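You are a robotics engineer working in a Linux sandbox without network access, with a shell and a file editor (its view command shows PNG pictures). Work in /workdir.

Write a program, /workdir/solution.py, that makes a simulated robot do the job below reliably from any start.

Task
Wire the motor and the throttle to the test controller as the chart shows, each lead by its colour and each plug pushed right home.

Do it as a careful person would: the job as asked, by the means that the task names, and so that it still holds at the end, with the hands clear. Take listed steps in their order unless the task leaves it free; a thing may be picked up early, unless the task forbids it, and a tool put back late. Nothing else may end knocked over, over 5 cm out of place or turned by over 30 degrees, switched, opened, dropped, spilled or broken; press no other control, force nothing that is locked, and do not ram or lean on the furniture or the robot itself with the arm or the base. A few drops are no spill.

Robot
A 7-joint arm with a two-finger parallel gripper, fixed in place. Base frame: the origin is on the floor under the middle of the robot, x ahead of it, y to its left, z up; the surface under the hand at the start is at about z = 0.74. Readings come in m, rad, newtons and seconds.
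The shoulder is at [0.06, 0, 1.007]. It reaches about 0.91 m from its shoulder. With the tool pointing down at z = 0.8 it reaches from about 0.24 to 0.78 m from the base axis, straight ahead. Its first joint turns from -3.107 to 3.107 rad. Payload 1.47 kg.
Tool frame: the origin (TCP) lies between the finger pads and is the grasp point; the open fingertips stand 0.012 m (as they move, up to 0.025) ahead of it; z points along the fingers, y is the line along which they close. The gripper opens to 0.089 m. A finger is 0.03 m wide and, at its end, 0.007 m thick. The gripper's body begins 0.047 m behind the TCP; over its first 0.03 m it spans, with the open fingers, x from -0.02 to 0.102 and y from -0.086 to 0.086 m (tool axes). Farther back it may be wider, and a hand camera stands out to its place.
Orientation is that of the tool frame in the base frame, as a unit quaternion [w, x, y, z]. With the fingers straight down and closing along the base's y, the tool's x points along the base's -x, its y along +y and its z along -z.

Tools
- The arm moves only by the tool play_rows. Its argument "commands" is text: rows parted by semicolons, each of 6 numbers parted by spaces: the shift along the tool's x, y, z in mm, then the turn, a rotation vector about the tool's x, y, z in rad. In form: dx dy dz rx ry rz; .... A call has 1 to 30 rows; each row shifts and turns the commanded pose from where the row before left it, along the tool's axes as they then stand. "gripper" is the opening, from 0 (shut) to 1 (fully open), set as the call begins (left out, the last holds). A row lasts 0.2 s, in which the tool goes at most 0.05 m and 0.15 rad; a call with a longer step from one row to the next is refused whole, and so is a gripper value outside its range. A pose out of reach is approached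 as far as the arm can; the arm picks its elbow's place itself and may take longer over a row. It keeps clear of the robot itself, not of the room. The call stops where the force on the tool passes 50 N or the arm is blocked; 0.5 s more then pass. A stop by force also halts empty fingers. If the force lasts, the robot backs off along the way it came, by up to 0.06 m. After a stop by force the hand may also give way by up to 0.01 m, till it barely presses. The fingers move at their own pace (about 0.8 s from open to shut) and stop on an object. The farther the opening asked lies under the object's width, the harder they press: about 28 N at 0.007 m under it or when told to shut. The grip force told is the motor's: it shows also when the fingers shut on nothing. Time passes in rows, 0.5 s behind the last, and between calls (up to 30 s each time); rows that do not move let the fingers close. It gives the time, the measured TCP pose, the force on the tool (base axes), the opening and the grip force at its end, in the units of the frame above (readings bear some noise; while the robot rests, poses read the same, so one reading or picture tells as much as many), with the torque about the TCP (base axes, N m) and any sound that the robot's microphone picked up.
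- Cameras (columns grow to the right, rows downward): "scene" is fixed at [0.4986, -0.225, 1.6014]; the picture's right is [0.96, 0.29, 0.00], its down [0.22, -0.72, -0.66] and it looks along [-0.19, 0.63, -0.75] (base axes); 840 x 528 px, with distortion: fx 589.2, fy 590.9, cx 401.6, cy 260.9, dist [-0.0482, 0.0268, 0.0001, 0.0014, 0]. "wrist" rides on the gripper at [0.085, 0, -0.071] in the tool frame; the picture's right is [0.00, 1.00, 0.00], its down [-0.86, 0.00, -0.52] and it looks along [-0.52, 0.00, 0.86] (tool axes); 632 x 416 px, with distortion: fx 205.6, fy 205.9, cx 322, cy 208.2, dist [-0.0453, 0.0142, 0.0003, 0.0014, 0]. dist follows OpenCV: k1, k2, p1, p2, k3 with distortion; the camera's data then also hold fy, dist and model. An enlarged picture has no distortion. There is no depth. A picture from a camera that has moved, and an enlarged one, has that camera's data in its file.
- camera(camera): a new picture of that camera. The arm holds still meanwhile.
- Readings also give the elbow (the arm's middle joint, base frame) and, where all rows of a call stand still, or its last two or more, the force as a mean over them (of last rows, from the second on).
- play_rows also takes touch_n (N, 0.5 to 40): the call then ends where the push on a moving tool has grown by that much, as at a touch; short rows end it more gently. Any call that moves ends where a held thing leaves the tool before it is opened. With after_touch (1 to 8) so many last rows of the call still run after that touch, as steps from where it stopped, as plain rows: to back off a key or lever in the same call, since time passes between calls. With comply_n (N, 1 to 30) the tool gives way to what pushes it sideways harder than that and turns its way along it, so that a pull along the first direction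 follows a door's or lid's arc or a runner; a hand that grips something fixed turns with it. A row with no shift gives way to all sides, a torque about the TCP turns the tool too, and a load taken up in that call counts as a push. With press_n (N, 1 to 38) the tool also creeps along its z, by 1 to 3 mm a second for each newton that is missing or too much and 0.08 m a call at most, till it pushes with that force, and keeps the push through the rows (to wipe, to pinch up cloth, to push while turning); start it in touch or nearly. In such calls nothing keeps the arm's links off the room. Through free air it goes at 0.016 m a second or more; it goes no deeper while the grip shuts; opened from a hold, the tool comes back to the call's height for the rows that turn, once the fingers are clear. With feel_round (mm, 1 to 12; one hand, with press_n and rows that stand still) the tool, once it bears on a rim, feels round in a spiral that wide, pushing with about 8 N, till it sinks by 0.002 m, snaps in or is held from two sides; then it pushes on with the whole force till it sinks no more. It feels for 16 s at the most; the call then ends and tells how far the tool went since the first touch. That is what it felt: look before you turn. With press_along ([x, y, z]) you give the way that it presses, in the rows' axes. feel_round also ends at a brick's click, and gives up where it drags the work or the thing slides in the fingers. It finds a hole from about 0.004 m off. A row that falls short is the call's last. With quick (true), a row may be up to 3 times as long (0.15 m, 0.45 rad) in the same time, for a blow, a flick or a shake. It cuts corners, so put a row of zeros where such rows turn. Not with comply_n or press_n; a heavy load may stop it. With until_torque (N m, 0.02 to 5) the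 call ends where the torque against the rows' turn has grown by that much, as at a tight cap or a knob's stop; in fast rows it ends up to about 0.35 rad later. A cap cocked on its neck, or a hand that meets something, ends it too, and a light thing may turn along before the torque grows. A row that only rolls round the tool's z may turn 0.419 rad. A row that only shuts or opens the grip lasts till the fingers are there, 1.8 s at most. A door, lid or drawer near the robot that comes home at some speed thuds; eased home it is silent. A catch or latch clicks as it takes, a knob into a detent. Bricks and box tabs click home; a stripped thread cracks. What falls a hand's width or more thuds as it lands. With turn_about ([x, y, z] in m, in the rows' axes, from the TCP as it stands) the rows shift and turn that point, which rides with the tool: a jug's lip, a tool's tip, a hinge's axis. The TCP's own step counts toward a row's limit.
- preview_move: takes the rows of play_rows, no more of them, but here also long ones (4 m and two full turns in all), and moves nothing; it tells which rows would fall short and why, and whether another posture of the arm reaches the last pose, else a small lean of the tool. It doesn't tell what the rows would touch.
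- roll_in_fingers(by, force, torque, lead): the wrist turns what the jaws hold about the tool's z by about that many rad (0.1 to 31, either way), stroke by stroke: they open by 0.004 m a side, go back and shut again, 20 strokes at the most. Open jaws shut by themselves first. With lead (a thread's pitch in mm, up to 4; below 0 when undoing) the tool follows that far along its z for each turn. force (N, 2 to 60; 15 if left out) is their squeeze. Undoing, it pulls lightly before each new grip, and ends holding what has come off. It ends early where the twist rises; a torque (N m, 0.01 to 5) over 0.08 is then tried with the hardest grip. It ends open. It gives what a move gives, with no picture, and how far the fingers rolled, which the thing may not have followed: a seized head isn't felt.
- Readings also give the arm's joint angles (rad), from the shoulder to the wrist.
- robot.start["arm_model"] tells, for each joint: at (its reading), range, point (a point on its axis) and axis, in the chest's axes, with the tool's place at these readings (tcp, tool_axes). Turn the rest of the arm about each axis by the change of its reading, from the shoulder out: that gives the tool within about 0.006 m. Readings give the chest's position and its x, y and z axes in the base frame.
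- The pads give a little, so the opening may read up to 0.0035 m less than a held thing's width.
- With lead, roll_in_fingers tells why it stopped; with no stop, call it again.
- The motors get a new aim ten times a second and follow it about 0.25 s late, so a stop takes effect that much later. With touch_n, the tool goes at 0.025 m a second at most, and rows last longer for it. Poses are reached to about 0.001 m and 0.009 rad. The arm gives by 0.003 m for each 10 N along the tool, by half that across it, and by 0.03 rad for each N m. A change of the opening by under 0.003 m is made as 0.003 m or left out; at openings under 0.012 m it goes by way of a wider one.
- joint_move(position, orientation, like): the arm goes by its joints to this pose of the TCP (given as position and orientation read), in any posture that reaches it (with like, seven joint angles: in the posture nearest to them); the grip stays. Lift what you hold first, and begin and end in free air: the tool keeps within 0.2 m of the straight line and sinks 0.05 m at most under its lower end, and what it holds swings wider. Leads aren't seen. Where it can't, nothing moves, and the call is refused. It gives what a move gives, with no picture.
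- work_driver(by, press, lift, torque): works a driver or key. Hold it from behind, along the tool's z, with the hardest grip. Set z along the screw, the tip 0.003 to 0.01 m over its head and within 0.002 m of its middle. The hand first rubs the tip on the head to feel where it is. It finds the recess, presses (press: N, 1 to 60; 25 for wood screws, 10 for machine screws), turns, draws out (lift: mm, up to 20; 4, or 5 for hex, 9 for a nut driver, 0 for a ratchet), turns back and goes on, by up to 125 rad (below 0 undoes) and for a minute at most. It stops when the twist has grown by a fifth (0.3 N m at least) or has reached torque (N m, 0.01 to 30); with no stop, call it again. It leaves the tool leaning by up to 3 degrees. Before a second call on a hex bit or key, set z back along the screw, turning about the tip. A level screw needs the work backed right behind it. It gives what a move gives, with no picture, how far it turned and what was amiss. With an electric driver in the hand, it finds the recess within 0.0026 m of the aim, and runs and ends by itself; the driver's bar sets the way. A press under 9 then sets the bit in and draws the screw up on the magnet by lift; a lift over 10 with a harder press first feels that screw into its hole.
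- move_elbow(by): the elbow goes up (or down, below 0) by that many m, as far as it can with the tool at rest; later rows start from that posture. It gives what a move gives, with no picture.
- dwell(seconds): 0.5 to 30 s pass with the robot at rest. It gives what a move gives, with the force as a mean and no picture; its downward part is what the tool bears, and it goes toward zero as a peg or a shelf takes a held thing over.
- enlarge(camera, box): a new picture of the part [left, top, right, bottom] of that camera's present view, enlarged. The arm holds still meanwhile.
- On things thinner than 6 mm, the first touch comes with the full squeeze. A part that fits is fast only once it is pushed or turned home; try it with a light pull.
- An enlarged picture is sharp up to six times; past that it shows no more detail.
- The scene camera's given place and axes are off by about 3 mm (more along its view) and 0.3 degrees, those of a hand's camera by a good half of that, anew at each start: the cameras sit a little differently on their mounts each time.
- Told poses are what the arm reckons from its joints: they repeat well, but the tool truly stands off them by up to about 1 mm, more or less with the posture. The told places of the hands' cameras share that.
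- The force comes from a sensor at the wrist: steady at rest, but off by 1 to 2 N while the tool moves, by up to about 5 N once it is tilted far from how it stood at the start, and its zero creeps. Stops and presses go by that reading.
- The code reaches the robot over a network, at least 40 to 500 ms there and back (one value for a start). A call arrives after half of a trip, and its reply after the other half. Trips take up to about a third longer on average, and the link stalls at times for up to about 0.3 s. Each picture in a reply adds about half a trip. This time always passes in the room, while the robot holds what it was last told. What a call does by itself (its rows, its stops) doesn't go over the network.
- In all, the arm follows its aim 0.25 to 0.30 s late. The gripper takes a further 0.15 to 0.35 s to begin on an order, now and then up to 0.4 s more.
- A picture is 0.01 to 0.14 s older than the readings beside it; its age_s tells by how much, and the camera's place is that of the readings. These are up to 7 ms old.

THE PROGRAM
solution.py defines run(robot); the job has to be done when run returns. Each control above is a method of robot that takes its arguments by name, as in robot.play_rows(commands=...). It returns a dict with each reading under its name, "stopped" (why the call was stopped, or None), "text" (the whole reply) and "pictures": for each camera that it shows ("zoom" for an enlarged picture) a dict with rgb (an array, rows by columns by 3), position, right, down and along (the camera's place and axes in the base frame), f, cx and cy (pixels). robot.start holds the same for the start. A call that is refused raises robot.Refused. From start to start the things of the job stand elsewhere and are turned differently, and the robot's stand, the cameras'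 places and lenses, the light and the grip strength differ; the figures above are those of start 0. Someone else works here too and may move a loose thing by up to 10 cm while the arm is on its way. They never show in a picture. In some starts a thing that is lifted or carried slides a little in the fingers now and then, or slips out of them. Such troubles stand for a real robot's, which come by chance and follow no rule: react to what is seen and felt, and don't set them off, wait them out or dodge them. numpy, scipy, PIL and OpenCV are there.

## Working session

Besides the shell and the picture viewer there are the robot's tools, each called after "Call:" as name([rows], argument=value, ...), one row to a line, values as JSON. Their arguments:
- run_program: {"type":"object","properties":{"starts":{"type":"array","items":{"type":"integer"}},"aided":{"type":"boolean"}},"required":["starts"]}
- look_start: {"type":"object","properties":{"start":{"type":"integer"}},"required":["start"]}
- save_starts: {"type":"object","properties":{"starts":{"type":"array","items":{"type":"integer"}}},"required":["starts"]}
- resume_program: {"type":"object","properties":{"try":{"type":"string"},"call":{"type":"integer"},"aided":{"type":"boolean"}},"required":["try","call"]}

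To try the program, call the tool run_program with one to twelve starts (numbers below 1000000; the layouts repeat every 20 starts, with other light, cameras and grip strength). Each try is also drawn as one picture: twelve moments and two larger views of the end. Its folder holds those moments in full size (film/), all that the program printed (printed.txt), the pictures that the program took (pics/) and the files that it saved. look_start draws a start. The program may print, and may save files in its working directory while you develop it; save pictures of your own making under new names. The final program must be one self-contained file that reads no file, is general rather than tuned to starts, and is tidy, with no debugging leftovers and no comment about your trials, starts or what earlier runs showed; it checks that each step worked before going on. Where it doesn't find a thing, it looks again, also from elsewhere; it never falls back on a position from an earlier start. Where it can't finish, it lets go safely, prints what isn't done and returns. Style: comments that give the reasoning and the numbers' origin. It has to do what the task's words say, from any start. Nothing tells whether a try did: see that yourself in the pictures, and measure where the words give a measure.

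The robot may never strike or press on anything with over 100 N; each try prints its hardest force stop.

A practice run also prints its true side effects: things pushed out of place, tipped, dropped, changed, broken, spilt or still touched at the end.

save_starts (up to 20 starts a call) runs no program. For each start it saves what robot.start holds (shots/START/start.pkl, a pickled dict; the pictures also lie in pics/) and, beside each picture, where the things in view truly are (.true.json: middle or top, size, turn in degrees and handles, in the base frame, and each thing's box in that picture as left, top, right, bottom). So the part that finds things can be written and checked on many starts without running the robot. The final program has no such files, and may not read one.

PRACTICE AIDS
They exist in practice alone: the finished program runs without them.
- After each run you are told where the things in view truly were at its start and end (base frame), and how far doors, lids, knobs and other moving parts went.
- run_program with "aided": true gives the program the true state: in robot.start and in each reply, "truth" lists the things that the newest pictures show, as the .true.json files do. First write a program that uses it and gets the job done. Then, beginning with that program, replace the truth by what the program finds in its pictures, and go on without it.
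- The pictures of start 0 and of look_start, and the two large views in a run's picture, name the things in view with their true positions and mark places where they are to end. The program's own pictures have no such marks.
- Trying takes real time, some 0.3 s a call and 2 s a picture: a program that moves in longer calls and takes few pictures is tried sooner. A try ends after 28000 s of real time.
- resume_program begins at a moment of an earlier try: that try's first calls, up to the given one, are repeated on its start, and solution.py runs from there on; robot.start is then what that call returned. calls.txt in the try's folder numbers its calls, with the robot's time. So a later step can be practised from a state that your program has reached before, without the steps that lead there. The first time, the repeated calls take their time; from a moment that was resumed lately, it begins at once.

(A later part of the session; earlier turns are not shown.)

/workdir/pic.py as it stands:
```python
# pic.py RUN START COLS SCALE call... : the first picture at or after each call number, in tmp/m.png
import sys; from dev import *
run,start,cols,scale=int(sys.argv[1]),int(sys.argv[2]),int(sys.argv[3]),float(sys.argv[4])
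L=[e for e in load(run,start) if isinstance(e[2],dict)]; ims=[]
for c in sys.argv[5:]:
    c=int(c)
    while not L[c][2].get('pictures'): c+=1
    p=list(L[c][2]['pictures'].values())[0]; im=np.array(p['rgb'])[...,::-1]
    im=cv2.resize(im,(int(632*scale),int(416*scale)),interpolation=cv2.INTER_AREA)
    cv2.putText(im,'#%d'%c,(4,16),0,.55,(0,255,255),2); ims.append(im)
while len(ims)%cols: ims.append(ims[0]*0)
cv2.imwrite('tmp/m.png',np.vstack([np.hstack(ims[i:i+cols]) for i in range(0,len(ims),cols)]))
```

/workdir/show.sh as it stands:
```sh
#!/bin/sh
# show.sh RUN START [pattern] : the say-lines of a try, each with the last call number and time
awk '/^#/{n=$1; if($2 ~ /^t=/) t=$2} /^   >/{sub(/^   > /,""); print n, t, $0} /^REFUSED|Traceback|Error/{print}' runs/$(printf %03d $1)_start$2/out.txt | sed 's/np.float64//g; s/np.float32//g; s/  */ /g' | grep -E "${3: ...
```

```bash
cd /workdir && ./show.sh 21 216 '.' 150 | sed -n '21,42p'; ./show.sh 21 216 'seated C'; echo; ./show.sh 22 216 '.' 150 | sed -n '/^#226/,/^#251/p'; ./show.sh 22 216 'pushed|seated' 130| head -12; python3 pic.py 21 216 3 0.66 6 35 58 >/dev/null; cp tmp/m.png tmp/m1.png;  python3 pic.py 22 216 3 0.66 20 226 251; python3 -c "
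import cv2,numpy as np; cv2.imwrite('tmp/m.png',np.vstack([cv2.imread('tmp/m1.png'),cv2.imread('tmp/m.png')]))"
```

```text
#35 t=583.9 push home
#41 t=602.1 push 0.0 [0. 0. 0.] [-0. -0.] 
#42 t=603.3 push 0.1 [-0.3 -3.1 1.6] [-0.1 -0. ] 
#43 t=604.5 push 0.2 [ 0.2 -8.8 3.2] [-0.1 0.2] 
#44 t=605.6 push 0.4 [ -0.4 -16.3 5.1] [-0.1 0.4] 
#45 t=606.9 push 0.7 [ -0. -19.4 3.6] [-0.1 0.7] 
#46 t=608.0 push 1.0 [ -0.1 -25.8 3.8] [-0.1 1. ] 
#47 t=609.3 push 1.1 [ 0.1 -29.5 4.3] [-0.1 1.2] 
#48 t=610.5 push 4.6 [ -0.4 -28.8 0.9] [-0.2 1.2] 
#49 t=611.6 push 5.7 [ -0.4 -32. 1.2] [-0.1 0.8] 
#50 t=612.8 push 6.9 [ 0.1 -35.2 1.4] [-0.2 0.6] snap
#51 t=614.0 push 7.0 [ -0.1 -38.3 2.9] [-0.2 0.7] snap
#52 t=615.3 pushed 7.0 3.1 38 snap False left [ 0.8 -7.1 1. ] off line [-0.1 -0.4]
#54 t=618.6 give way [-1.1 -2.1 -0.6] 0.064
#59 t=632.6 seated C [ 0.1 -0.1 0.5] 0.81 1.0
#72 t=660.5 plan 0.74 {'U': [-0.2, -0.1], 'V': [-0.26, -0.09], 'motor HALL': [0.18, -0.07], 'HALL': [0.26, -0.06], 'SPEED': [0.32, -0.04], 'OUT': [0.4
#72 t=660.5 next green V [-0.259 -0.085 0.007] 60 None False 1.0
#76 t=668.9 lying green [-0.2619 -0.0873 0.0087] [-3.1 1.2 58.1] 1.0 0.83 1.0 None
#79 t=676.8 width 0.0152 crowded False height 0.0007
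#81 t=680.2 held [0.5 0.9 0.6] [-0.2 -0. -0.3] 0.68 1.0
#81 t=680.2 own top 1.0
#83 t=688.1 held [-0.8 -0.2 0.8] [-0.2 -0. 0.3] 0.72 1.0
#6 t=532.6 seated C [-6. 0.7 0.5] 0.74 1.0
#35 t=583.9 seated C [-3.1 0.1 0.5] 0.8 1.0
#59 t=632.6 seated C [ 0.1 -0.1 0.5] 0.81 1.0
#370 t=1281.4 seated C [-0.5 0.1 0.3] 0.88 1.0

#226 t=2273.2 seated V [-1.3 -1.1 0.2] 0.88 1.0
#226 t=2273.2 push home
#232 t=2285.3 push 0.0 [0. 0. 0.] [-0. -0.] 
#233 t=2286.4 push 0.0 [ 0.8 -3. 1. ] [-0. 0.1] 
#234 t=2287.7 push 0.1 [ 0.6 -8.1 1.4] [0. 0.3] 
#235 t=2288.9 push 0.4 [ 2.3 -15.4 4.2] [-0.1 0.4] 
#236 t=2290.1 push 2.1 [ 1.5 -16.2 2. ] [-0.1 0.8] 
#237 t=2291.2 push 2.2 [ 1.1 -22.2 2.5] [-0.2 0.9] 
#238 t=2292.5 push 2.4 [ 1.7 -26.3 2.8] [-0.3 1. ] 
#239 t=2293.7 push 2.8 [ 1.7 -30.4 3. ] [-0.2 0.6] 
#240 t=2294.9 push 3.7 [ 1.1 -32.8 1.8] [-0.2 0.3] 
#241 t=2296.1 push 4.0 [ 1.7 -39.3 3.1] [-0.3 0.3] 
#242 t=2297.2 push 4.0 [ 0.3 -39. 0.3] [-0.2 0.4] 
#243 t=2298.4 push 4.1 [ 1. -42.6 2.7] [-0.3 0.4] 
#244 t=2299.6 pushed 4.1 1.3 43 False left [ 0.7 -6.2 -0.9] off line [-0.2 -0.2]
#246 t=2303.0 give way [-0.7 -2.6 0.3] 0.065
#251 t=2312.1 seated V [ 0.3 -1.1 0.3] 0.93 1.0
#20 t=1843.1 seated V [-1.3 -1.8 0.1] 0.92 1.0
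#23 t=1846.8 seated V [-1.1 -1.7 0.2] 0.86 1.0
#67 t=1941.5 pushed 19.4 17.7 28 snap False left [ 0.2 -3.7 0.6] off line [-0.1 2. ]
#73 t=1956.8 seated motor HALL [-0.1 -0.2 0.3] 0.93 1.0
#116 t=2041.1 pushed 19.0 17.1 30 snap False left [ 0.4 -3.9 -0.1] off line [-0. -0.1]
#122 t=2056.8 seated HALL [0.5 0.1 0.5] 0.93 1.0
#163 t=2138.1 pushed 20.4 18.8 30 snap False left [ 0.1 -5.5 -1.4] off line [-0.1 0.1]
#169 t=2154.2 seated SPEED [0.6 0.2 0.2] 0.9 1.0
#212 t=2238.1 pushed 19.7 18.5 27 snap False left [-1.1 -5.1 0.5] off line [0. 0.2]
#218 t=2254.0 seated OUT [0.5 0.1 0.1] 0.94 1.0
#223 t=2269.3 seated U [ 0.3 -0.3 0.4] 0.92 1.0
#226 t=2273.2 seated V [-1.3 -1.1 0.2] 0.88 1.0
```

View /workdir/tmp/m.png

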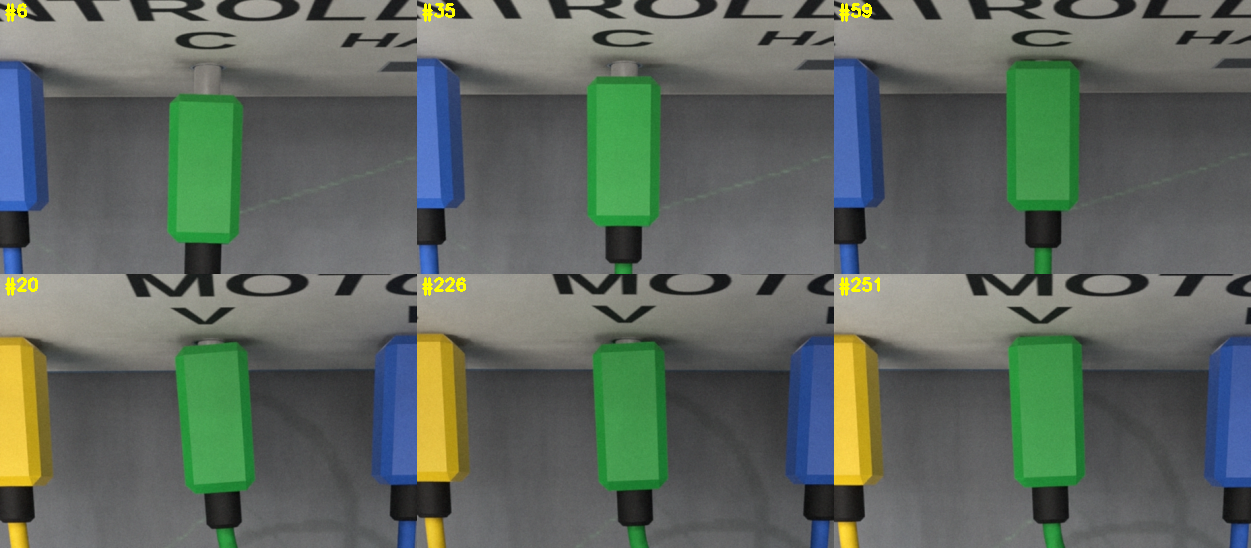

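```bash
cd /workdir && wc -l src/*.py && cat src/i_work.py
```

```text
  279 src/a_core.py
  297 src/b_fit.py
   40 src/c_sockets.py
   59 src/d_chart.py
   80 src/e_room.py
  177 src/f_sight.py
  191 src/g_job.py
  281 src/h_plan.py
  358 src/i_work.py
   31 src/z_log.py
 1793 total


GIVE = 0.00045       # m that the arm gives for each newton of a level push, measured against a seated plug
PUSH_N = 42          # plugs need up to about 35 N, and the robot stops by itself at 50 N
# Where the pin is aimed, right of and above the socket as seen. It finds the hole from about 1.5 mm off.
AIMS = [(0, 0), (0, 0.001), (0, -0.001), (0.0015, 0), (-0.0015, 0)]
WAITING_GAP = 0.032  # a plug waits this far from its seat, where the camera sees its pin against the bench


class Job(Planner):
    """Plugs the leads in."""

    def __init__(self, robot):
        super().__init__(robot)
        self.held = None
        self.confirmed = set()

    # ---- Taking and carrying a plug ----

    def look_closely(self, grasp, point):
        """A sight from straight above a point, with the hand drawn back from its grasp so as not to hide it."""
        pose = grasp.shifted(UP * 0.055 - heading(grasp.yaw) * 0.035)
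        while self.room(pose) < 0.004:
            pose = pose.shifted(UP * 0.01)
        self.travel(pose, GRIP_OPENING)
        self.arm.rest()
        return self.sight(point, 3)

    def measure_lying(self, plug, grasp):
        """The plug as it lies now (somebody may have moved it), and whether a cord lies where the fingers go."""
        sight = self.look_closely(grasp, plug.at)
        near = [found for found in sight.plugs(plug.colour) if np.linalg.norm(found.at - plug.at) < 0.02]
        if not near:
            raise Trouble("the %s plug isn't where it was seen" % plug.colour)
        fit = fit_lying(sight.view, near[0], sight.grey)
        say("lying", plug.colour, self.row.local(fit.at).round(4), np.degrees(turn_vector(turn(-UP * self.row.yaw) @ fit.axes)).round(1), round(near[0].support, 2), round(fit.support, 2), round(fit.filled, 2), sight.cover(fit))
        best = fit if fit.support > 0.55 else near[0]
        plug = self.plug_on_bench(plug.colour, best.at, best.yaw)
        plug.under = sight.cover(best)
        beside = plug.points(corners(np.arange(-0.028, 0.017, 0.002), np.arange(-0.021, 0.022, 0.002), (-0.005,)))
        return plug, (sight.read(sight.others(plug.colour), beside) > 0.5).sum() > 4

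    def descend(self, pose, width):
        """Down to a pose, feeling the last 18 mm; returns how far above it the fingers were stopped."""
        arm = self.arm
        self.travel(pose.shifted(UP * 0.018), width)
        arm.settle(pose.shifted(UP * 0.018))
        self.among_leads = True
        if arm.go(pose, step=0.003, touch_n=2.5):
            arm.shift(UP * 0.0007)
        return arm.at[2] - pose.at[2]

    def note_held(self, plug):
        """Once the fingers have shut on a plug, the pads have centred it and squared it to themselves."""
        arm = self.arm
        if not 0.011 < arm.width < 0.016:
            raise Trouble("the fingers didn't close on the %s plug alone" % plug.colour)
        facing = 0 if np.cos(plug.yaw - arm.pose.yaw) > 0 else np.pi
        self.held = Plug(plug.colour, (plug.at - arm.at) @ arm.axes * [1, 0, 1],
                         arm.axes.T @ turn(UP * (arm.pose.yaw + facing)))

    def take(self, plug, grasp, crowded):
        """Grips and lifts a plug. Beside a cord the fingertips stay 4.3 mm up, so that they close above it."""
        arm, over_cord = self.arm, grasp.shifted(UP * 0.004)
        self.awkward.append((plug.colour, "plug", plug.at))
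        self.descend(over_cord if crowded else grasp, GRIP_OPENING)
        if arm.at[2] > grasp.at[2] + 0.007:
            raise Trouble("something lies beside the %s plug" % plug.colour)
        arm.grip(0)
        if arm.width > 0.016 and arm.at[2] < grasp.at[2] + 0.003:
            arm.grip(GRIP_OPENING)
            arm.go(over_cord)
            arm.grip(0)
        say("width", arm.width, "crowded", crowded, "height", round(arm.at[2] - grasp.at[2], 4))
        self.note_held(plug)
        marked = self.awkward.pop()
        self.carry(arm.pose.shifted(UP * (CARRY_H - BODY[2])))
        # A cord that has come between the fingers above the plug would be carried off with it. It hides a sixth.
        if self.measure_held() < 0.87:
            self.awkward.append(marked)
            raise Trouble("a cord lies over the %s plug" % plug.colour)

    def carry(self, *poses):
        """Moves the held plug, and stops before a snagged cord could pull another plug out."""
        arm = self.arm
        stopped = arm.go(*poses, step=0.01, touch_n=SNAG_N)
        if arm.width < 0.011:
            colour, self.held = self.held.colour, None
            raise Trouble("the %s plug slipped out of the fingers" % colour)
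        if np.linalg.norm(arm.at - poses[-1].at) > 0.005:
            say("carry", stopped)
            raise Trouble("the %s lead couldn't be carried on" % self.held.colour)

    def measure_held(self):
        """Finds how the plug sits between the pads; returns the share of its top that no other lead hides."""
        arm = self.arm
        guess = self.held.carried_by(arm.at, arm.axes)
        view = arm.look(guess.points([0.004, 0, 0]), 4.5)
        fit = fit_held(view, guess, self.grey)
        change = fit.seen_from(guess.at, guess.axes)
        say("held", (change.at * 1000).round(1), np.degrees(turn_vector(change.axes)).round(1), round(fit.support, 2), round(fit.filled, 2))
        if fit.support < 0.45 or fit.filled < 0.5:
            raise Trouble("the %s plug doesn't show clearly in the fingers" % guess.colour)
        self.held = fit.seen_from(arm.at, arm.axes)
        top = fit.points(corners(np.linspace(-0.012, 0.012, 13), np.linspace(-0.0045, 0.0045, 6), (BODY[2],)))
        shares = {colour: np.nan_to_num(view.sample(top, own_colour(view, colour, self.grey))).mean() for colour in TINT}
        say("own top", round(shares.get(fit.colour, 1 - sum(shares.values())), 2))
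        # Between the fingers a white plug is in deep shadow, so it is judged by the lack of colour.
        return shares.get(fit.colour, 1 - sum(shares.values()))

    def way_to(self, goal, lanes):
        """Level corners of a way for the held plug: out to a lane along the row, turning there, and in again."""
        start, outline = self.arm.pose, self.held.points(corners((-0.023, 0.029), (-0.008, 0.008), (-0.007,)))

        def in_lane(pose, n):
            here = self.row.local(pose.at + pose.axes @ self.held.at)[1]
            return pose.shifted(self.row.normal * min(0.0, n - here))

        def clear(pose):
            plug_room = distance_to_things(self.row.local(pose.at + outline @ pose.axes.T), self.seated).min()
            return min(self.room(pose, 0.015), plug_room - 0.002) if in_reach(pose) else -1.0

        ways = [[in_lane(start, n), in_lane(goal, n), goal] for n in lanes]
        rooms = []
        for way in ways:
            rooms.append(min(clear(pose) for a, b in zip([start] + way, way) for pose in a.toward(b, 0.01)))
            if rooms[-1] > min(0.004, clear(start) - 0.0005, clear(goal) - 0.0005):
                return way
        if max(rooms) < -0.002:
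            raise Trouble("there is no free way for the %s plug" % self.held.colour)
        return ways[int(np.argmax(rooms))]

    def let_go(self, height=0.09):
        """Lowers a held plug until it touches, opens the fingers a little and rises straight out of the leads."""
        arm = self.arm
        if self.held is not None and arm.width > 0.011:
            now = self.held.carried_by(arm.at, arm.axes)
            s, n, h = self.row.local(now.at)
            back = max(0.0, n + 0.10) if abs(s) < 0.33 and h > 0.02 else 0.0
            low = arm.pose.shifted(UP * (BODY[2] + 0.002 - h) - self.row.normal * back)
            while self.room(low) < 0 and low.at[2] < arm.at[2]:
                low = low.shifted(UP * 0.004)
            if back > 0.002:
                arm.shift(-self.row.normal * back, step=0.01, touch_n=SNAG_N)
            arm.shift(UP * (low.at[2] - arm.at[2]), step=0.005, touch_n=3)
        self.held = None
        if arm.width < GRIP_OPENING - 0.004:
            arm.grip(GRIP_OPENING if arm.width > 0.008 else CORD_OPENING)
        self.rise(height)

    # ---- Plugging in ----

    def push(self, line, gap):
        """Pushes the held plug, `gap` short of its seat, along the sockets' axis; returns whether it went home.

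        The arm gives unequally in different directions, so a plain push would cock the plug and jam it. Instead the
        push grows by some newtons at a time, and each step also takes out the side force that the last one left.
        Until the first touch, the steps keep the hand on the line through the point `line`.
        """
        arm, row = self.arm, self.row
        arm.rest(2)
        self.free_force, start, ordered, arm.sounds = arm.force, arm.at, np.zeros(3), ""
        touched, last_steps = False, 0
        for _ in range(40):
            force, went = (arm.force - self.free_force) @ row.axes, (arm.at - start) @ row.normal
            astray, snapped = (line - arm.at) @ row.axes, "snap" in arm.sounds
            say("  push", round(went * 1000, 1), force.round(1), (-astray * 1000)[::2].round(1), arm.sounds)
            touched |= np.linalg.norm(force) > 2.0
            last_steps += (snapped and -force[1] > 20) or -force[1] > PUSH_N - 4
            # A pin on the hole's rim stops within 2 mm, one in the hole not before 5 mm; a cocked plug leads astray.
            jammed = (-force[1] > 14 and gap - went > PIN[self.held.colour] - 0.0035) or np.hypot(*astray[::2]) > 0.0035
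            if last_steps > 2 - snapped or jammed or went > gap + 0.006 or arm.width < 0.011:
                break
            step = GIVE * force if touched else 0.7 * astray
            step[1] = GIVE * min(7, PUSH_N + force[1]) if touched else 0.0015
            ordered += row.axes @ step
            if arm.play([np.r_[row.axes @ step @ arm.axes * 1000, 0, 0, 0]]):
                return "snap" in arm.sounds
        # Taking back what the arm has given leaves it without force, and the plug where it is.
        arm.play([np.r_[0.9 * (arm.at - start - ordered) @ arm.axes * 1000, 0, 0, 0]])
        say("pushed", round(went * 1000, 1), round(gap * 1000, 1), round(-force[1]), arm.sounds, jammed, "left", ((arm.force - self.free_force) @ row.axes).round(1), "off line", ((arm.at - line) @ row.axes * 1000)[::2].round(1))
        return snapped or (went > gap and not jammed)

    def plug_home(self, socket, line):
        """Pushes the held plug home and lets go of it or, if it won't go, draws it out again; returns which."""
        arm, normal = self.arm, self.row.normal
        seat = self.home(self.held, socket)
        if self.push(line, (seat.at - arm.at) @ normal):
            self.seated[socket], self.held = self.held.colour, None
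            arm.grip(GRIP_OPENING)
            # The push may have brought the fingertips up to the panel.
            arm.shift(-normal * 0.003)
            self.rise(0.09)
            return True
        self.seated.pop(socket, None)
        arm.shift(normal * ((seat.at - arm.at) @ normal - WAITING_GAP), step=0.004)
        self.carry(arm.pose.shifted(UP * (CARRY_H - SOCKET_H)))
        return False

    def insert(self, step):
        """Carries the held plug to its socket and plugs it in."""
        row, socket, colour = self.row, step.socket, self.held.colour
        waiting = self.home(self.held, socket, WAITING_GAP).shifted(UP * (CARRY_H - SOCKET_H))
        self.carry(*self.way_to(waiting, self.lanes(step)))
        for right, up in AIMS:
            self.measure_held()
            if not self.fits(self.home(self.held, socket, 0.003)):
                raise Trouble("the %s plug has slid in the fingers" % colour)
            before = self.home(self.held, socket, PIN[colour] + 0.0045).shifted(row.axes @ [right, 0, up])
            self.carry(before.shifted(-row.normal * 0.005), before)
            if self.plug_home(socket, before.at):
                return
        raise Trouble("the %s plug doesn't go into %s" % (colour, socket))

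    def plug_at(self, socket, colour):
        """The plug in a socket, as seen from straight above it; None if there is none."""
        guess = self.plug_in(socket, colour)
        self.station(SOCKETS[socket], -0.035, 0.19, 20, width=GRIP_OPENING)
        fit = fit_seated(self.arm.look(guess.at, 5), guess, self.grey)
        say("seated", socket, (fit.seen_from(guess.at, guess.axes).at * 1000).round(1), round(fit.support, 2), round(fit.filled, 2))
        return Plug(colour, fit.at, guess.axes) if fit.support > 0.55 and fit.filled > 0.5 else None

    def push_again(self, plug, socket):
        """Takes a plug that stands out of its socket by its body and pushes it home, if need be from the start."""
        say("push home")
        grasp = self.direct_grasp(plug, socket)
        if grasp is None or self.descend(grasp, GRIP_OPENING) > 0.004:
            raise Trouble("something is in the way beside the plug in %s" % socket)
        self.arm.grip(0)
        self.note_held(plug)
        if not self.plug_home(socket, self.arm.at):
            self.measure_held()
            self.insert(Step(plug, socket, None))

    def confirm(self, socket):
        """Looks at the plug in a socket, and pushes it again unless it sits flush.

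        The look is good to about 0.7 mm, and a plug that hasn't snapped in stands out by 3 mm or more.
        """
        colour = self.seated[socket]
        self.confirmed.discard(socket)
        for pushes in range(3):
            plug = self.plug_at(socket, colour)
            if plug is None:
                del self.seated[socket]
                break
            if (self.plug_in(socket, colour).at - plug.at) @ self.row.normal < 0.0013:
                return self.confirmed.add(socket)
            if pushes < 2:
                self.push_again(plug, socket)
        raise Trouble("the %s plug isn't home in %s" % (colour, socket))

    # ---- Clearing an awkward plug ----

    def lay_down(self, step):
        """Lays the held plug where it can be taken better, pointing toward the boxes as far as may be."""
        pose = self.plan_lay_down(self.held, step)
        say("lay", pose is not None)
        if pose is not None:
            self.carry(*self.way_to(pose.shifted(UP * (CARRY_H - BODY[2])), (0.2, -0.09, -0.12, -0.15, -0.18)))
            self.arm.go(pose, step=0.005, touch_n=3)
        self.let_go()

    def drag(self, colour, point, grasp, shift):
        """Pinches the cord and draws it over the bench, and the plug behind it."""
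        arm = self.arm
        self.awkward.append((colour, "cord", point))
        sight = self.look_closely(grasp, point)
        side, offsets = grasp.axes[:, 1], np.arange(-0.012, 0.0121, 0.0005)
        strip = point + offsets[:, None, None] * side + np.linspace(-0.008, 0.008, 9)[:, None] * heading(grasp.yaw)
        profile = ndimage.gaussian_filter1d(sight.read(sight.own[colour], strip).mean(1), 2)
        say("drag", colour, self.row.local(point).round(3), (shift @ self.row.axes).round(3), round(profile.max(), 2), round(offsets[profile.argmax()], 4), round(self.seen.finger_room(colour, point, grasp.yaw), 3))
        if profile.max() < 0.4:
            raise Trouble("the %s cord isn't where it was seen" % colour)
        grasp = grasp.shifted(side * offsets[profile.argmax()])
        self.descend(grasp.shifted(-UP * 0.002), CORD_OPENING)
        arm.grip(0)
        say("cord width", arm.width, round(arm.at[2] - grasp.at[2], 4))
        if not 0.002 < arm.width < 0.0055:
            raise Trouble("the fingers didn't close on the %s cord alone" % colour)
        start = arm.pose.shifted(UP * 0.016)
        arm.go(start, start.shifted(shift), step=0.01, touch_n=SNAG_N)
        arm.shift(-UP * 0.010, step=0.005, touch_n=3)
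        self.let_go()

    # ---- The whole job ----

    def work_on(self, step):
        """Plugs one end of a lead in or, if that can't be done as it lies, shifts it."""
        plug, socket, colour = step.plug, step.socket, step.plug.colour
        say("next", colour, socket, self.row.local(plug.at).round(3), round(np.degrees(wrap(plug.yaw - self.row.yaw))), plug.under, self.is_awkward(colour, plug.at), round(plug.support, 2))
        grasp = self.direct_grasp(plug, socket) or self.any_grasp(plug)
        if grasp and not self.is_awkward(colour, plug.at):
            plug, crowded = self.measure_lying(plug, grasp)
            step, direct = step._replace(plug=plug), self.direct_grasp(plug, socket)
            grasp = direct or self.any_grasp(plug)
            if grasp and not plug.under:
                self.take(plug, grasp, crowded)
                if not direct or not self.fits(self.home(self.held, socket, 0.002)):
                    return self.lay_down(step)
                self.insert(step)
                return self.confirm(socket)
        # Seen from aloft, a plug that hangs in a socket looks like one that lies at the foot of the box.
        for name in self.free_sockets(colour):
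            if np.linalg.norm((self.plug_in(name, colour).at - plug.at)[:2]) < 0.035 and self.plug_at(name, colour):
                self.seated[name] = colour
                return self.confirm(name)
        pull = self.plan_drag(step)
        if pull is None:
            self.awkward.clear()
            raise Trouble("neither the %s plug nor its cord can be taken" % colour)
        return self.drag(colour, *pull)

    def check_all(self):
        """Looks at each socket once more, since a later cord may have tugged at an earlier plug."""
        self.rise(ALOFT_H)
        for socket in SOCKETS:
            self.confirm(socket)

    def prepare(self):
        self.find_boxes()
        self.calibrate()
        self.measure_sockets()
        self.wiring = self.read_wiring()

    def wire(self):
        """Returns once all ten plugs have been seen to be home."""
        # Ten plugs take ten rounds; the rest are for clearing awkward plugs and for second tries.
        for _ in range(60):
            wanted = {colour: len(self.free_sockets(colour)) for colour in self.wiring if self.free_sockets(colour)}
            socket = None
            try:
                if not wanted:
                    return self.check_all()
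                self.seen = self.survey(wanted)
                step = self.next_step()
                socket = step.socket
                self.work_on(step)
            except (Trouble, self.arm.robot.Refused) as trouble:
                print("Trying again: %s." % str(trouble)[:80])
                say("TROUBLE", trouble)
                self.failures[socket] += 1
                self.let_go(ALOFT_H)
        raise Trouble("too many steps have failed")


def run(robot):
    job = Job(robot)
    try:
        try:
            job.prepare()
            job.wire()
        finally:
            job.let_go(ALOFT_H)
        print("All ten plugs are home.")
    except (Trouble, robot.Refused) as trouble:
        print("Giving up: %s." % trouble)
        print("Not seen to be wired: %s." % (", ".join(name for name in SOCKETS if name not in job.confirmed) or "none"))
```

```bash
cd /workdir && cat src/a_core.py src/g_job.py
```

```text
import collections
import functools
import itertools

import cv2
import numpy as np
from scipy import ndimage
from scipy.optimize import least_squares
from scipy.spatial import cKDTree
from scipy.spatial.transform import Rotation

rad = np.radians
UP = np.array([0.0, 0.0, 1.0])
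BENCH_Z = 0.74

SOCKETS = {"U": -0.233, "V": -0.189, "W": -0.145, "motor HALL": -0.101, "A": -0.030, "B": 0.014,
           "C": 0.058, "HALL": 0.102, "SPEED": 0.146, "OUT": 0.233}
SOCKET_H = 0.040
SHOULDER = np.array([0.06, 0.0, 1.007])
OPEN = 0.089


def turn(vector):
    return Rotation.from_rotvec(vector).as_matrix()


def turn_vector(matrix):
    return Rotation.from_matrix(matrix).as_rotvec()


def heading(yaw):
    return np.array([np.cos(yaw), np.sin(yaw), 0.0])


def wrap(angle):
    return (angle + np.pi) % (2 * np.pi) - np.pi


class View:
    """One picture with its camera model."""

    def __init__(self, picture):
        self.rgb = np.asarray(picture["rgb"])
        self.at = np.array(picture["position"], float)
        u, _, vt = np.linalg.svd(np.column_stack([picture["right"], picture["down"], picture["along"]]))
        self.axes = u @ vt
        self.f = np.array([picture["f"], picture.get("fy", picture["f"])], float)
        self.centre = np.array([picture["cx"], picture["cy"]], float)
        self.dist = np.array(picture.get("dist", np.zeros(5)), float)
        self.size = np.array(self.rgb.shape[1::-1])

    def pixels(self, points):
        q = (np.asarray(points, float) - self.at) @ self.axes
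        depth = np.maximum(q[..., 2], 1e-4)
        x, y = q[..., 0] / depth, q[..., 1] / depth
        k1, k2, p1, p2, k3 = self.dist
        r2 = np.minimum(x * x + y * y, 6.0)
        gain = 1 + r2 * (k1 + r2 * (k2 + r2 * k3))
        return np.stack([x * gain + 2 * p1 * x * y + p2 * (r2 + 2 * x * x),
                         y * gain + p1 * (r2 + 2 * y * y) + 2 * p2 * x * y], -1) * self.f + self.centre

    def rays(self, pixels):
        matrix = np.array([[self.f[0], 0, self.centre[0]], [0, self.f[1], self.centre[1]], [0, 0, 1]])
        flat = cv2.undistortPointsIter(np.asarray(pixels, float).reshape(-1, 1, 2), matrix, self.dist,
                                       None, None, (3, 30, 1e-9)).reshape(-1, 2)
        return np.c_[flat, np.ones(len(flat))] @ self.axes.T

    def on_plane(self, pixels, point, normal=UP):
        rays = self.rays(pixels)
        return self.at + rays * (((point - self.at) @ normal) / (rays @ normal))[:, None]

    def sample(self, points, image):
        return sample(image, self.pixels(points))


def sample(image, pixels):
    """Bilinear values of a float image at an array of pixels; NaN outside."""
    grid = np.asarray(pixels, np.float32)
    flat = grid.reshape(-1, grid.shape[-2], 2) if grid.ndim > 1 else grid.reshape(1, 1, 2)
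    values = cv2.remap(image, flat, None, cv2.INTER_LINEAR, borderValue=(np.nan,) * 4)
    return values.reshape(grid.shape[:-1] + image.shape[2:])


class Row:
    """Frame of the three boxes: s to the right along their fronts, n into them, h up from the bench."""

    def __init__(self, origin, yaw):
        self.origin, self.yaw = np.array(origin, float), yaw
        self.normal = heading(yaw)
        self.axes = np.column_stack([np.cross(self.normal, UP), self.normal, UP])

    def base(self, local):
        return self.origin + np.asarray(local, float) @ self.axes.T

    def local(self, points):
        return (np.asarray(points, float) - self.origin) @ self.axes

    def socket(self, name):
        return self.base([SOCKETS[name], 0.0, SOCKET_H])


def dark_spots(view):
    """Pixels that are darker than a whole ring round them, at three ring sizes."""
    light = np.log(view.rgb.astype(np.float32).mean(2) + 12)
    depth = np.zeros_like(light)
    for size in (5, 9, 15):
        disc = cv2.getStructuringElement(cv2.MORPH_ELLIPSE, (size, size))
        ring = disc - cv2.erode(disc, np.ones((3, 3), np.uint8), borderValue=0)
        smooth = cv2.GaussianBlur(light, (0, 0), size / 8)
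        depth = np.maximum(depth, cv2.erode(smooth, ring) - smooth)
    v, u = np.nonzero((depth == cv2.dilate(depth, np.ones((7, 7)))) & (depth > 0.15))
    return np.c_[u, v].astype(float), light


def find_row(view):
    """(number of holes seen, Row) for the best match of the socket pattern, or (0, None)."""
    spots, light = dark_spots(view)
    if len(spots) < 5:
        return 0, None
    points = view.on_plane(spots, UP * (BENCH_Z + SOCKET_H))
    reach = np.hypot(points[:, 0], points[:, 1])
    keep = (view.rays(spots)[:, 2] < -0.05) & (reach > 0.3) & (reach < 1.1)
    spots, points = spots[keep], points[keep]
    if len(spots) < 5:
        return 0, None
    along = np.array(list(SOCKETS.values()))
    apart = np.linalg.norm(points[:, None] - points[None], axis=2)
    guesses = []
    for i in range(len(along)):
        for j in range(i + 3, len(along)):
            span = along[j] - along[i]
            a, b = np.nonzero(abs(apart - span) < 0.004 + 0.025 * span)
            step = (points[b] - points[a]) / span
            middle = points[a] - step * along[i]
            normal = np.cross(UP, step)
            faces_us = (np.sum(normal * middle, 1) > 0.25) & (np.sum(normal * (middle - view.at), 1) > 0)
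            guesses.append(np.c_[middle, step][faces_us])
    guesses = np.vstack(guesses)
    if not len(guesses):
        return 0, None
    holes = guesses[:, None, :3] + along[None, :, None] * guesses[:, None, 3:]
    miss = cKDTree(spots).query(view.pixels(holes))[0]
    best = (0, None)
    for k in np.argsort(-(miss < 2.2).sum(1))[:60]:
        # The labels form the same pattern, but only the holes have plain panel all the way below them.
        below = np.array([view.sample(holes[k] - UP * drop, light) for drop in np.arange(0.01, 0.031, 0.005)])
        good = (miss[k] < 2.2) & (below.min(0) - view.sample(holes[k], light) > 0.2) & (np.ptp(below, axis=0) < 0.25)
        score = good.sum() - 0.05 * miss[k][good].sum()
        if score > best[0]:
            best = (score, Row(guesses[k, :3] - UP * SOCKET_H, np.arctan2(guesses[k, 3], -guesses[k, 4])))
    return best


class Pose:
    """A pose of the hand: the TCP, the way that its camera side faces, and how far the fingers lean that way."""

    def __init__(self, at, yaw, lean):
        self.at, self.lean = np.array(at, float), lean
        # The last joint stands mid-range when the camera faces away from the shoulder, so yaw is unwrapped from there.
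        outward = np.arctan2(self.at[1] - SHOULDER[1], self.at[0] - SHOULDER[0])
        self.twist = wrap(yaw - outward)
        self.yaw = outward + self.twist
        x = heading(yaw) * np.cos(lean) + UP * np.sin(lean)
        z = heading(yaw) * np.sin(lean) - UP * np.cos(lean)
        self.axes = np.column_stack([x, np.cross(z, x), z])

    @classmethod
    def of(cls, at, axes):
        ahead = np.cross(UP, axes[:, 1])
        return cls(at, np.arctan2(ahead[1], ahead[0]), np.arctan2(axes[2, 0], axes[:, 0] @ ahead))

    def shifted(self, by):
        return Pose(self.at + by, self.yaw, self.lean)

    def raised_to(self, height):
        return self.shifted(UP * max(0.0, BENCH_Z + height - self.at[2]))

    def toward(self, goal, step=0.035):
        """The poses on the way, one for each row."""
        spin = np.hypot(goal.yaw - self.yaw, goal.lean - self.lean)
        count = int(np.ceil(max(1e-6, np.linalg.norm(goal.at - self.at) / step, spin / 0.13)))
        return [Pose(self.at + t * (goal.at - self.at), self.yaw + t * (goal.yaw - self.yaw),
                     self.lean + t * (goal.lean - self.lean)) for t in np.arange(1, count + 1) / count]


class Arm:
    """Moves in the base frame. Each move is reckoned from the measured pose, so errors don't add up."""

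    def __init__(self, robot):
        self.robot, self.sounds = robot, ""
        self.note(robot.start)
        self.lens = View(robot.start["pictures"]["wrist"])
        # The wrist camera's axes and told place in the tool frame, and how far it truly sits off that place.
        self.mount = self.axes.T @ self.lens.axes
        self.eye = (self.lens.at - self.at) @ self.axes
        self.eye_error = np.zeros(3)

    def note(self, reply):
        self.at = np.array(reply["position"], float)
        w, x, y, z = reply["orientation"]
        self.axes = Rotation.from_quat([x, y, z, w]).as_matrix()
        self.pose = Pose.of(self.at, self.axes)
        self.force = np.array(reply["wrist_force"], float)
        self.width = reply["grip_width"]
        self.joints = np.array(reply["joint angles"], float)
        self.sounds += str(reply.get("heard", ""))
        return reply.get("stopped")

    def play(self, rows, **options):
        """Plays the rows; returns why they were stopped, or None."""
        for first in range(0, len(rows), 30):
            text = "; ".join(" ".join("%.5f" % v for v in row) for row in rows[first:first + 30])
            stopped = self.note(self.robot.play_rows(commands=text, **options))
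            if stopped:
                return stopped
        return None

    def go(self, *goals, step=0.035, **options):
        """Straight from pose to pose, with a still row at each corner so that it isn't cut."""
        rows, last, at, axes = [], self.pose, self.at, self.axes
        for goal in goals:
            if goal is not goals[-1] and len(last.toward(goal, 0.001)) == 1 and abs(goal.yaw - last.yaw) < 0.01:
                continue
            for pose in last.toward(goal, step):
                rows.append(np.r_[(pose.at - at) @ axes * 1000, turn_vector(axes.T @ pose.axes)])
                at, axes = pose.at, pose.axes
            rows.append(np.zeros(6))
            last = goal
        return self.play(rows, **options)

    def swing(self, goal):
        """Goes by the joints, in free air, and ends with the elbow on top.

        High up, the first and third joints stand nearly in line, and straight moves wind them up against each other.
        """
        x, y, z, w = Rotation.from_matrix(goal.axes).as_quat()
        like = [goal.yaw - goal.twist, 0.3, 0.0, 1.6, 0.0, 1.0, -goal.twist]
        try:
            return self.note(self.robot.joint_move(position=goal.at.tolist(), orientation=[w, x, y, z], like=like))
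        except self.robot.Refused:
            return self.go(goal)

    def settle(self, goal):
        """A move ends up to 1 mm off; going again from the measured pose takes that out."""
        for _ in range(2):
            if np.linalg.norm(self.at - goal.at) < 0.0005 or self.go(goal):
                break

    def shift(self, by, **options):
        return self.go(self.pose.shifted(by), **options)

    def rest(self, count=1, **options):
        return self.play([np.zeros(6)] * count, **options)

    def grip(self, width):
        self.rest(gripper=width / OPEN)

    def camera_pose(self, at, yaw, lean):
        """The pose that brings the wrist camera to a point."""
        return Pose(at - Pose(at, yaw, lean).axes @ self.eye, yaw, lean)

    def picture(self, camera, lens, point, zoom):
        """A new picture, enlarged round a point of the room if one is given."""
        if point is None:
            return View(self.robot.camera(camera=camera)["pictures"][camera])
        half = lens.size / zoom / 2
        middle = np.clip(lens.pixels(point), half, lens.size - half)
        box = [int(round(v)) for v in np.r_[middle - half, middle + half]]
        return View(self.robot.enlarge(camera=camera, box=box)["pictures"]["zoom"])

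    def look(self, point=None, zoom=1.0):
        """A picture from the wrist camera, with that camera's true place."""
        self.lens.at, self.lens.axes = self.at + self.axes @ (self.eye + self.eye_error), self.axes @ self.mount
        view = self.picture("wrist", self.lens, point, zoom)
        view.at = view.at + self.axes @ self.eye_error
        return view

    def scene(self, point=None, zoom=1.0):
        return self.picture("scene", View(self.robot.start["pictures"]["scene"]), point, zoom)


GRIP_OPENING = 0.027     # 6 mm to spare on each side of a plug
CORD_OPENING = 0.016
CORD_LENGTH = 0.36
CARRY_H = 0.062          # a carried plug and the fingertips then pass 7 mm over the seated plugs
ALOFT_H = 0.26           # a move by the joints may sink 0.05 m; the fingertips then still clear the wheel
SNAG_N = 5               # the least force that pulls a plug out of its socket


class Trouble(Exception):
    """A step didn't work; the hand lets go and the bench is looked over again."""


def grasp_pose(plug, yaw, lean):
    """The pads' front corner 3 mm behind the end of the body, their lowest corner 0.3 mm over the bench."""
    front = FINGER_HALF * np.cos(lean) + FINGER_TIP * np.sin(lean)
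    drop = FINGER_TIP * np.cos(lean) + FINGER_HALF * abs(np.sin(lean))
    return Pose(plug.at + heading(yaw) * (BODY[0] - 0.003 - front) + UP * (drop + 0.0003 - BODY[2]), yaw, lean)


def holding(held, at, yaw):
    """The hand's pose that brings a held plug level, to this place and pointing this way."""
    axes = turn(UP * yaw) @ held.axes.T
    pose = Pose.of(at, axes)
    return pose.shifted(-pose.axes @ held.at)


class Bench:
    """The hand at the bench: finding the boxes, looking, and moving clear of things."""

    def __init__(self, robot):
        self.arm = Arm(robot)
        self.row = None
        self.seated = {}
        self.among_leads = False
        self.free_force = self.arm.force
        self.grey = None

    def room(self, pose, width=GRIP_OPENING):
        return hand_room(self.row, pose, width, self.seated)

    def fits(self, pose, width=GRIP_OPENING):
        return in_reach(pose) and self.room(pose, width) > 0

    def move(self, *poses, **options):
        """Once the fingers have been among the leads, the hand feels its way until it has been aloft again."""
        if self.among_leads:
            options["touch_n"] = SNAG_N
        stopped = self.arm.go(*poses, step=0.03, **options)
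        if stopped or np.linalg.norm(self.arm.at - poses[-1].at) > 0.008:
            raise Trouble("the hand didn't get where it was sent")

    def rise(self, height):
        """Straight up. A taut cord can cling to a finger's edge; then the hand gives way to it till it drops off."""
        arm = self.arm
        for _ in range(8):
            pull = arm.force - self.free_force
            if self.among_leads and np.linalg.norm(pull) > 1.5:
                say("give way", pull.round(1), round(arm.at[2] - BENCH_Z, 3))
                ways = [arm.pose.shifted(pull / np.linalg.norm(pull) * length).raised_to(0.035)
                        for length in (0.035, 0.02, 0.01, 0.004)]
                arm.go(next((way for way in ways if self.fits(way, arm.width)), arm.pose), step=0.005, touch_n=SNAG_N)
            if arm.go(within_reach(arm.pose.raised_to(height)), step=0.02, touch_n=3):
                say("snag on rising", (arm.force - self.free_force).round(1), round(arm.at[2] - BENCH_Z, 3))
                continue
            # No cord that is plugged in at both ends reaches as high as ALOFT_H.
            self.among_leads &= height < ALOFT_H
            # The sensor's zero shifts by up to 2 N when the hand turns; unlike a cord's pull, that stays the same.
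            left = arm.force - self.free_force
            if not self.among_leads or np.linalg.norm(left) < 1.5 or np.linalg.norm(left - pull) < 0.7:
                return
        raise Trouble("a cord has caught on the hand")

    def travel(self, goal, width):
        """With the hand empty: up as far as the way needs, across, and down. Nothing on the bench overhangs it."""
        arm, opening = self.arm, {"gripper": width / OPEN}
        aloft = [within_reach(pose.raised_to(ALOFT_H)) for pose in (arm.pose, goal)]
        by_joints = max(arm.at[2], goal.at[2]) > BENCH_Z + 0.16
        for height in np.arange(0.09, 0.34, 0.03):
            start, end = arm.pose.raised_to(height), goal.raised_to(height)
            legs = [(start, aloft[0]), (aloft[1], end)] if by_joints else [(start, end)]
            if min(self.room(pose, max(width, arm.width)) for a, b in legs for pose in [a] + a.toward(b, 0.02)) > 0.012:
                break
        if start.at[2] > arm.at[2] + 0.002 and abs(width - arm.width) > 0.005:
            self.move(start)
        if not by_joints:
            return self.move(start, end, goal, **opening)
        if self.among_leads:
            self.rise(ALOFT_H)
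        elif arm.at[2] < BENCH_Z + ALOFT_H - 0.005:
            self.move(start, aloft[0])
        if arm.swing(aloft[1]):
            raise Trouble("the hand was stopped on its way")
        return self.move(end, goal, **opening)

    def station(self, s, n, h, lean, width=OPEN):
        """Brings the wrist camera to a place in the row's frame, or as near as the arm reaches."""
        self.travel(within_reach(self.arm.camera_pose(self.row.base([s, n, h]), self.row.yaw, rad(lean))), width)
        self.arm.rest()

    def find_boxes(self):
        """A first, rough place of the row: from the start's pictures, or looking outward from near the robot."""
        arm = self.arm
        views = [View(picture) for picture in arm.robot.start["pictures"].values()]
        looks = [(arm.pose.yaw - arm.pose.twist + swing, radius)
                 for radius in (0.38, 0.30) for swing in (-0.4, -0.9, 0.1, -1.4, 0.6)]
        while True:
            score, row = max((find_row(view) for view in views), key=lambda found: found[0])
            say("rough row", score)
            if score > 4.5:
                self.row = row
                return
            if not looks:
                raise Trouble("the sockets are nowhere in sight")
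            yaw, radius = looks.pop(0)
            camera = SHOULDER * [1, 1, 0] + heading(yaw) * radius + UP * (BENCH_Z + 0.34)
            arm.swing(arm.camera_pose(camera, yaw, rad(25)))
            arm.rest()
            views = [arm.look(), arm.look(camera + heading(yaw) * 0.2 - UP * 0.3, 1.5), arm.scene()]

    def calibrate(self):
        """The camera's told place can be 7 mm off, so measure it against the fingers, over the grey bench."""
        arm = self.arm
        for s in (0.0, 0.15, -0.15, 0.3):
            self.station(s, -0.12, 0.36, 15, width=0.03)
            arm.grip(0.03)
            view = arm.look(arm.at + arm.axes @ [0.005, 0, 0.02], 6)
            offset, miss = camera_offset(view, arm.at, arm.axes, arm.width)
            say("camera", (offset * 1000).round(2), np.percentile(miss, [50, 75]))
            if np.sort(miss)[len(miss) * 3 // 4] < 0.0002:
                arm.eye_error = offset
                return
        raise Trouble("the fingers don't show clearly in the wrist camera")

    def measure_sockets(self):
        """An overview, then five close pictures along the row, all with the hand turned alike."""
        for s, n, h in ((0.0, -0.16, 0.31), (0.04, -0.19, 0.28), (-0.04, -0.13, 0.34)):
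            self.station(s, n, h, 27)
            score, row = find_row(self.arm.look(self.row.base([0, 0, SOCKET_H]), 1.3))
            if score < 4.5 or np.linalg.norm(row.origin - self.row.origin) > 0.1:
                continue
            self.row, views = row, []
            for s in (-0.2, -0.1, 0.0, 0.1, 0.2):
                self.station(s, -0.10, 0.21, 20)
                views.append(self.arm.look(row.base([s, 0, SOCKET_H]), 2.2))
            # Shifted by one pitch, the pattern still fits seven holes, so those shifts are tried as well.
            rows = [fit_row(views, Row(row.base([shift, 0, 0]), row.yaw))[0] for shift in (0, -0.044, 0.044)]
            self.row, count, miss = max((fit_row(views, row) for row in rows), key=lambda fit: fit[1])
            say("row", score, self.row.origin, np.degrees(row.yaw), [fit_row(views, row)[1] for row in rows], count, miss)
            if count > 8 and miss < 0.0004:
                return
        raise Trouble("the sockets can't be measured")

    def read_wiring(self):
        """The chart from the scene camera, once two pictures agree. The arm moves between them, as it may hide it."""
        arm, readings = self.arm, []
        views = [View(arm.robot.start["pictures"]["scene"])]
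        for s in (0.2, -0.3, 0.3, 0.0, -0.15):
            views.append(arm.scene(self.row.base([0.05, 0.3, 0.17]), 1.5))
            for view in views:
                tries = (read_chart(view, self.row, vivid) for vivid in (0.45, 0.3))
                wiring = next(filter(None, tries), None)
                if wiring and wiring in readings:
                    return wiring
                readings.append(wiring)
            self.station(s, -0.18, 0.25, 10)
            views = [arm.scene()]
        raise Trouble("the chart can't be read")

    def sight(self, point, zoom):
        """The hand rests in free air for a sight, so this is also where the force sensor's zero is taken."""
        if not self.among_leads:
            self.free_force = self.arm.force
        sight = Sight(self.arm.look(point, zoom), self.row, self.arm, self.seated)
        self.grey = sight.grey
        return sight

    def survey(self, wanted):
        """Looks the bench over from three places, and from more while any of the wanted plugs doesn't show well."""
        survey, side = Survey(self.row), 1 if self.row.local(self.arm.at)[0] > 0 else -1
        stations = [(0.30 * side, -0.07, 0.38), (0.0, -0.12, 0.38), (-0.30 * side, -0.07, 0.38),
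                    (-0.17 * side, -0.12, 0.28), (0.17 * side, -0.12, 0.28), (0.42 * side, 0.04, 0.38),
                    (0.0, -0.22, 0.34), (-0.42 * side, 0.04, 0.38)]
        for k, (s, n, h) in enumerate(stations):
            found = {colour: sum(plug.support > 0.7 for plug in survey.plugs[colour]) for colour in wanted}
            if k >= 3 and all(found[colour] >= count for colour, count in wanted.items()):
                break
            self.station(s, n, h, 18)
            survey.add(self.sight(self.row.base([s, n - 0.03, 0]), 1.7), wanted)
        return survey
```

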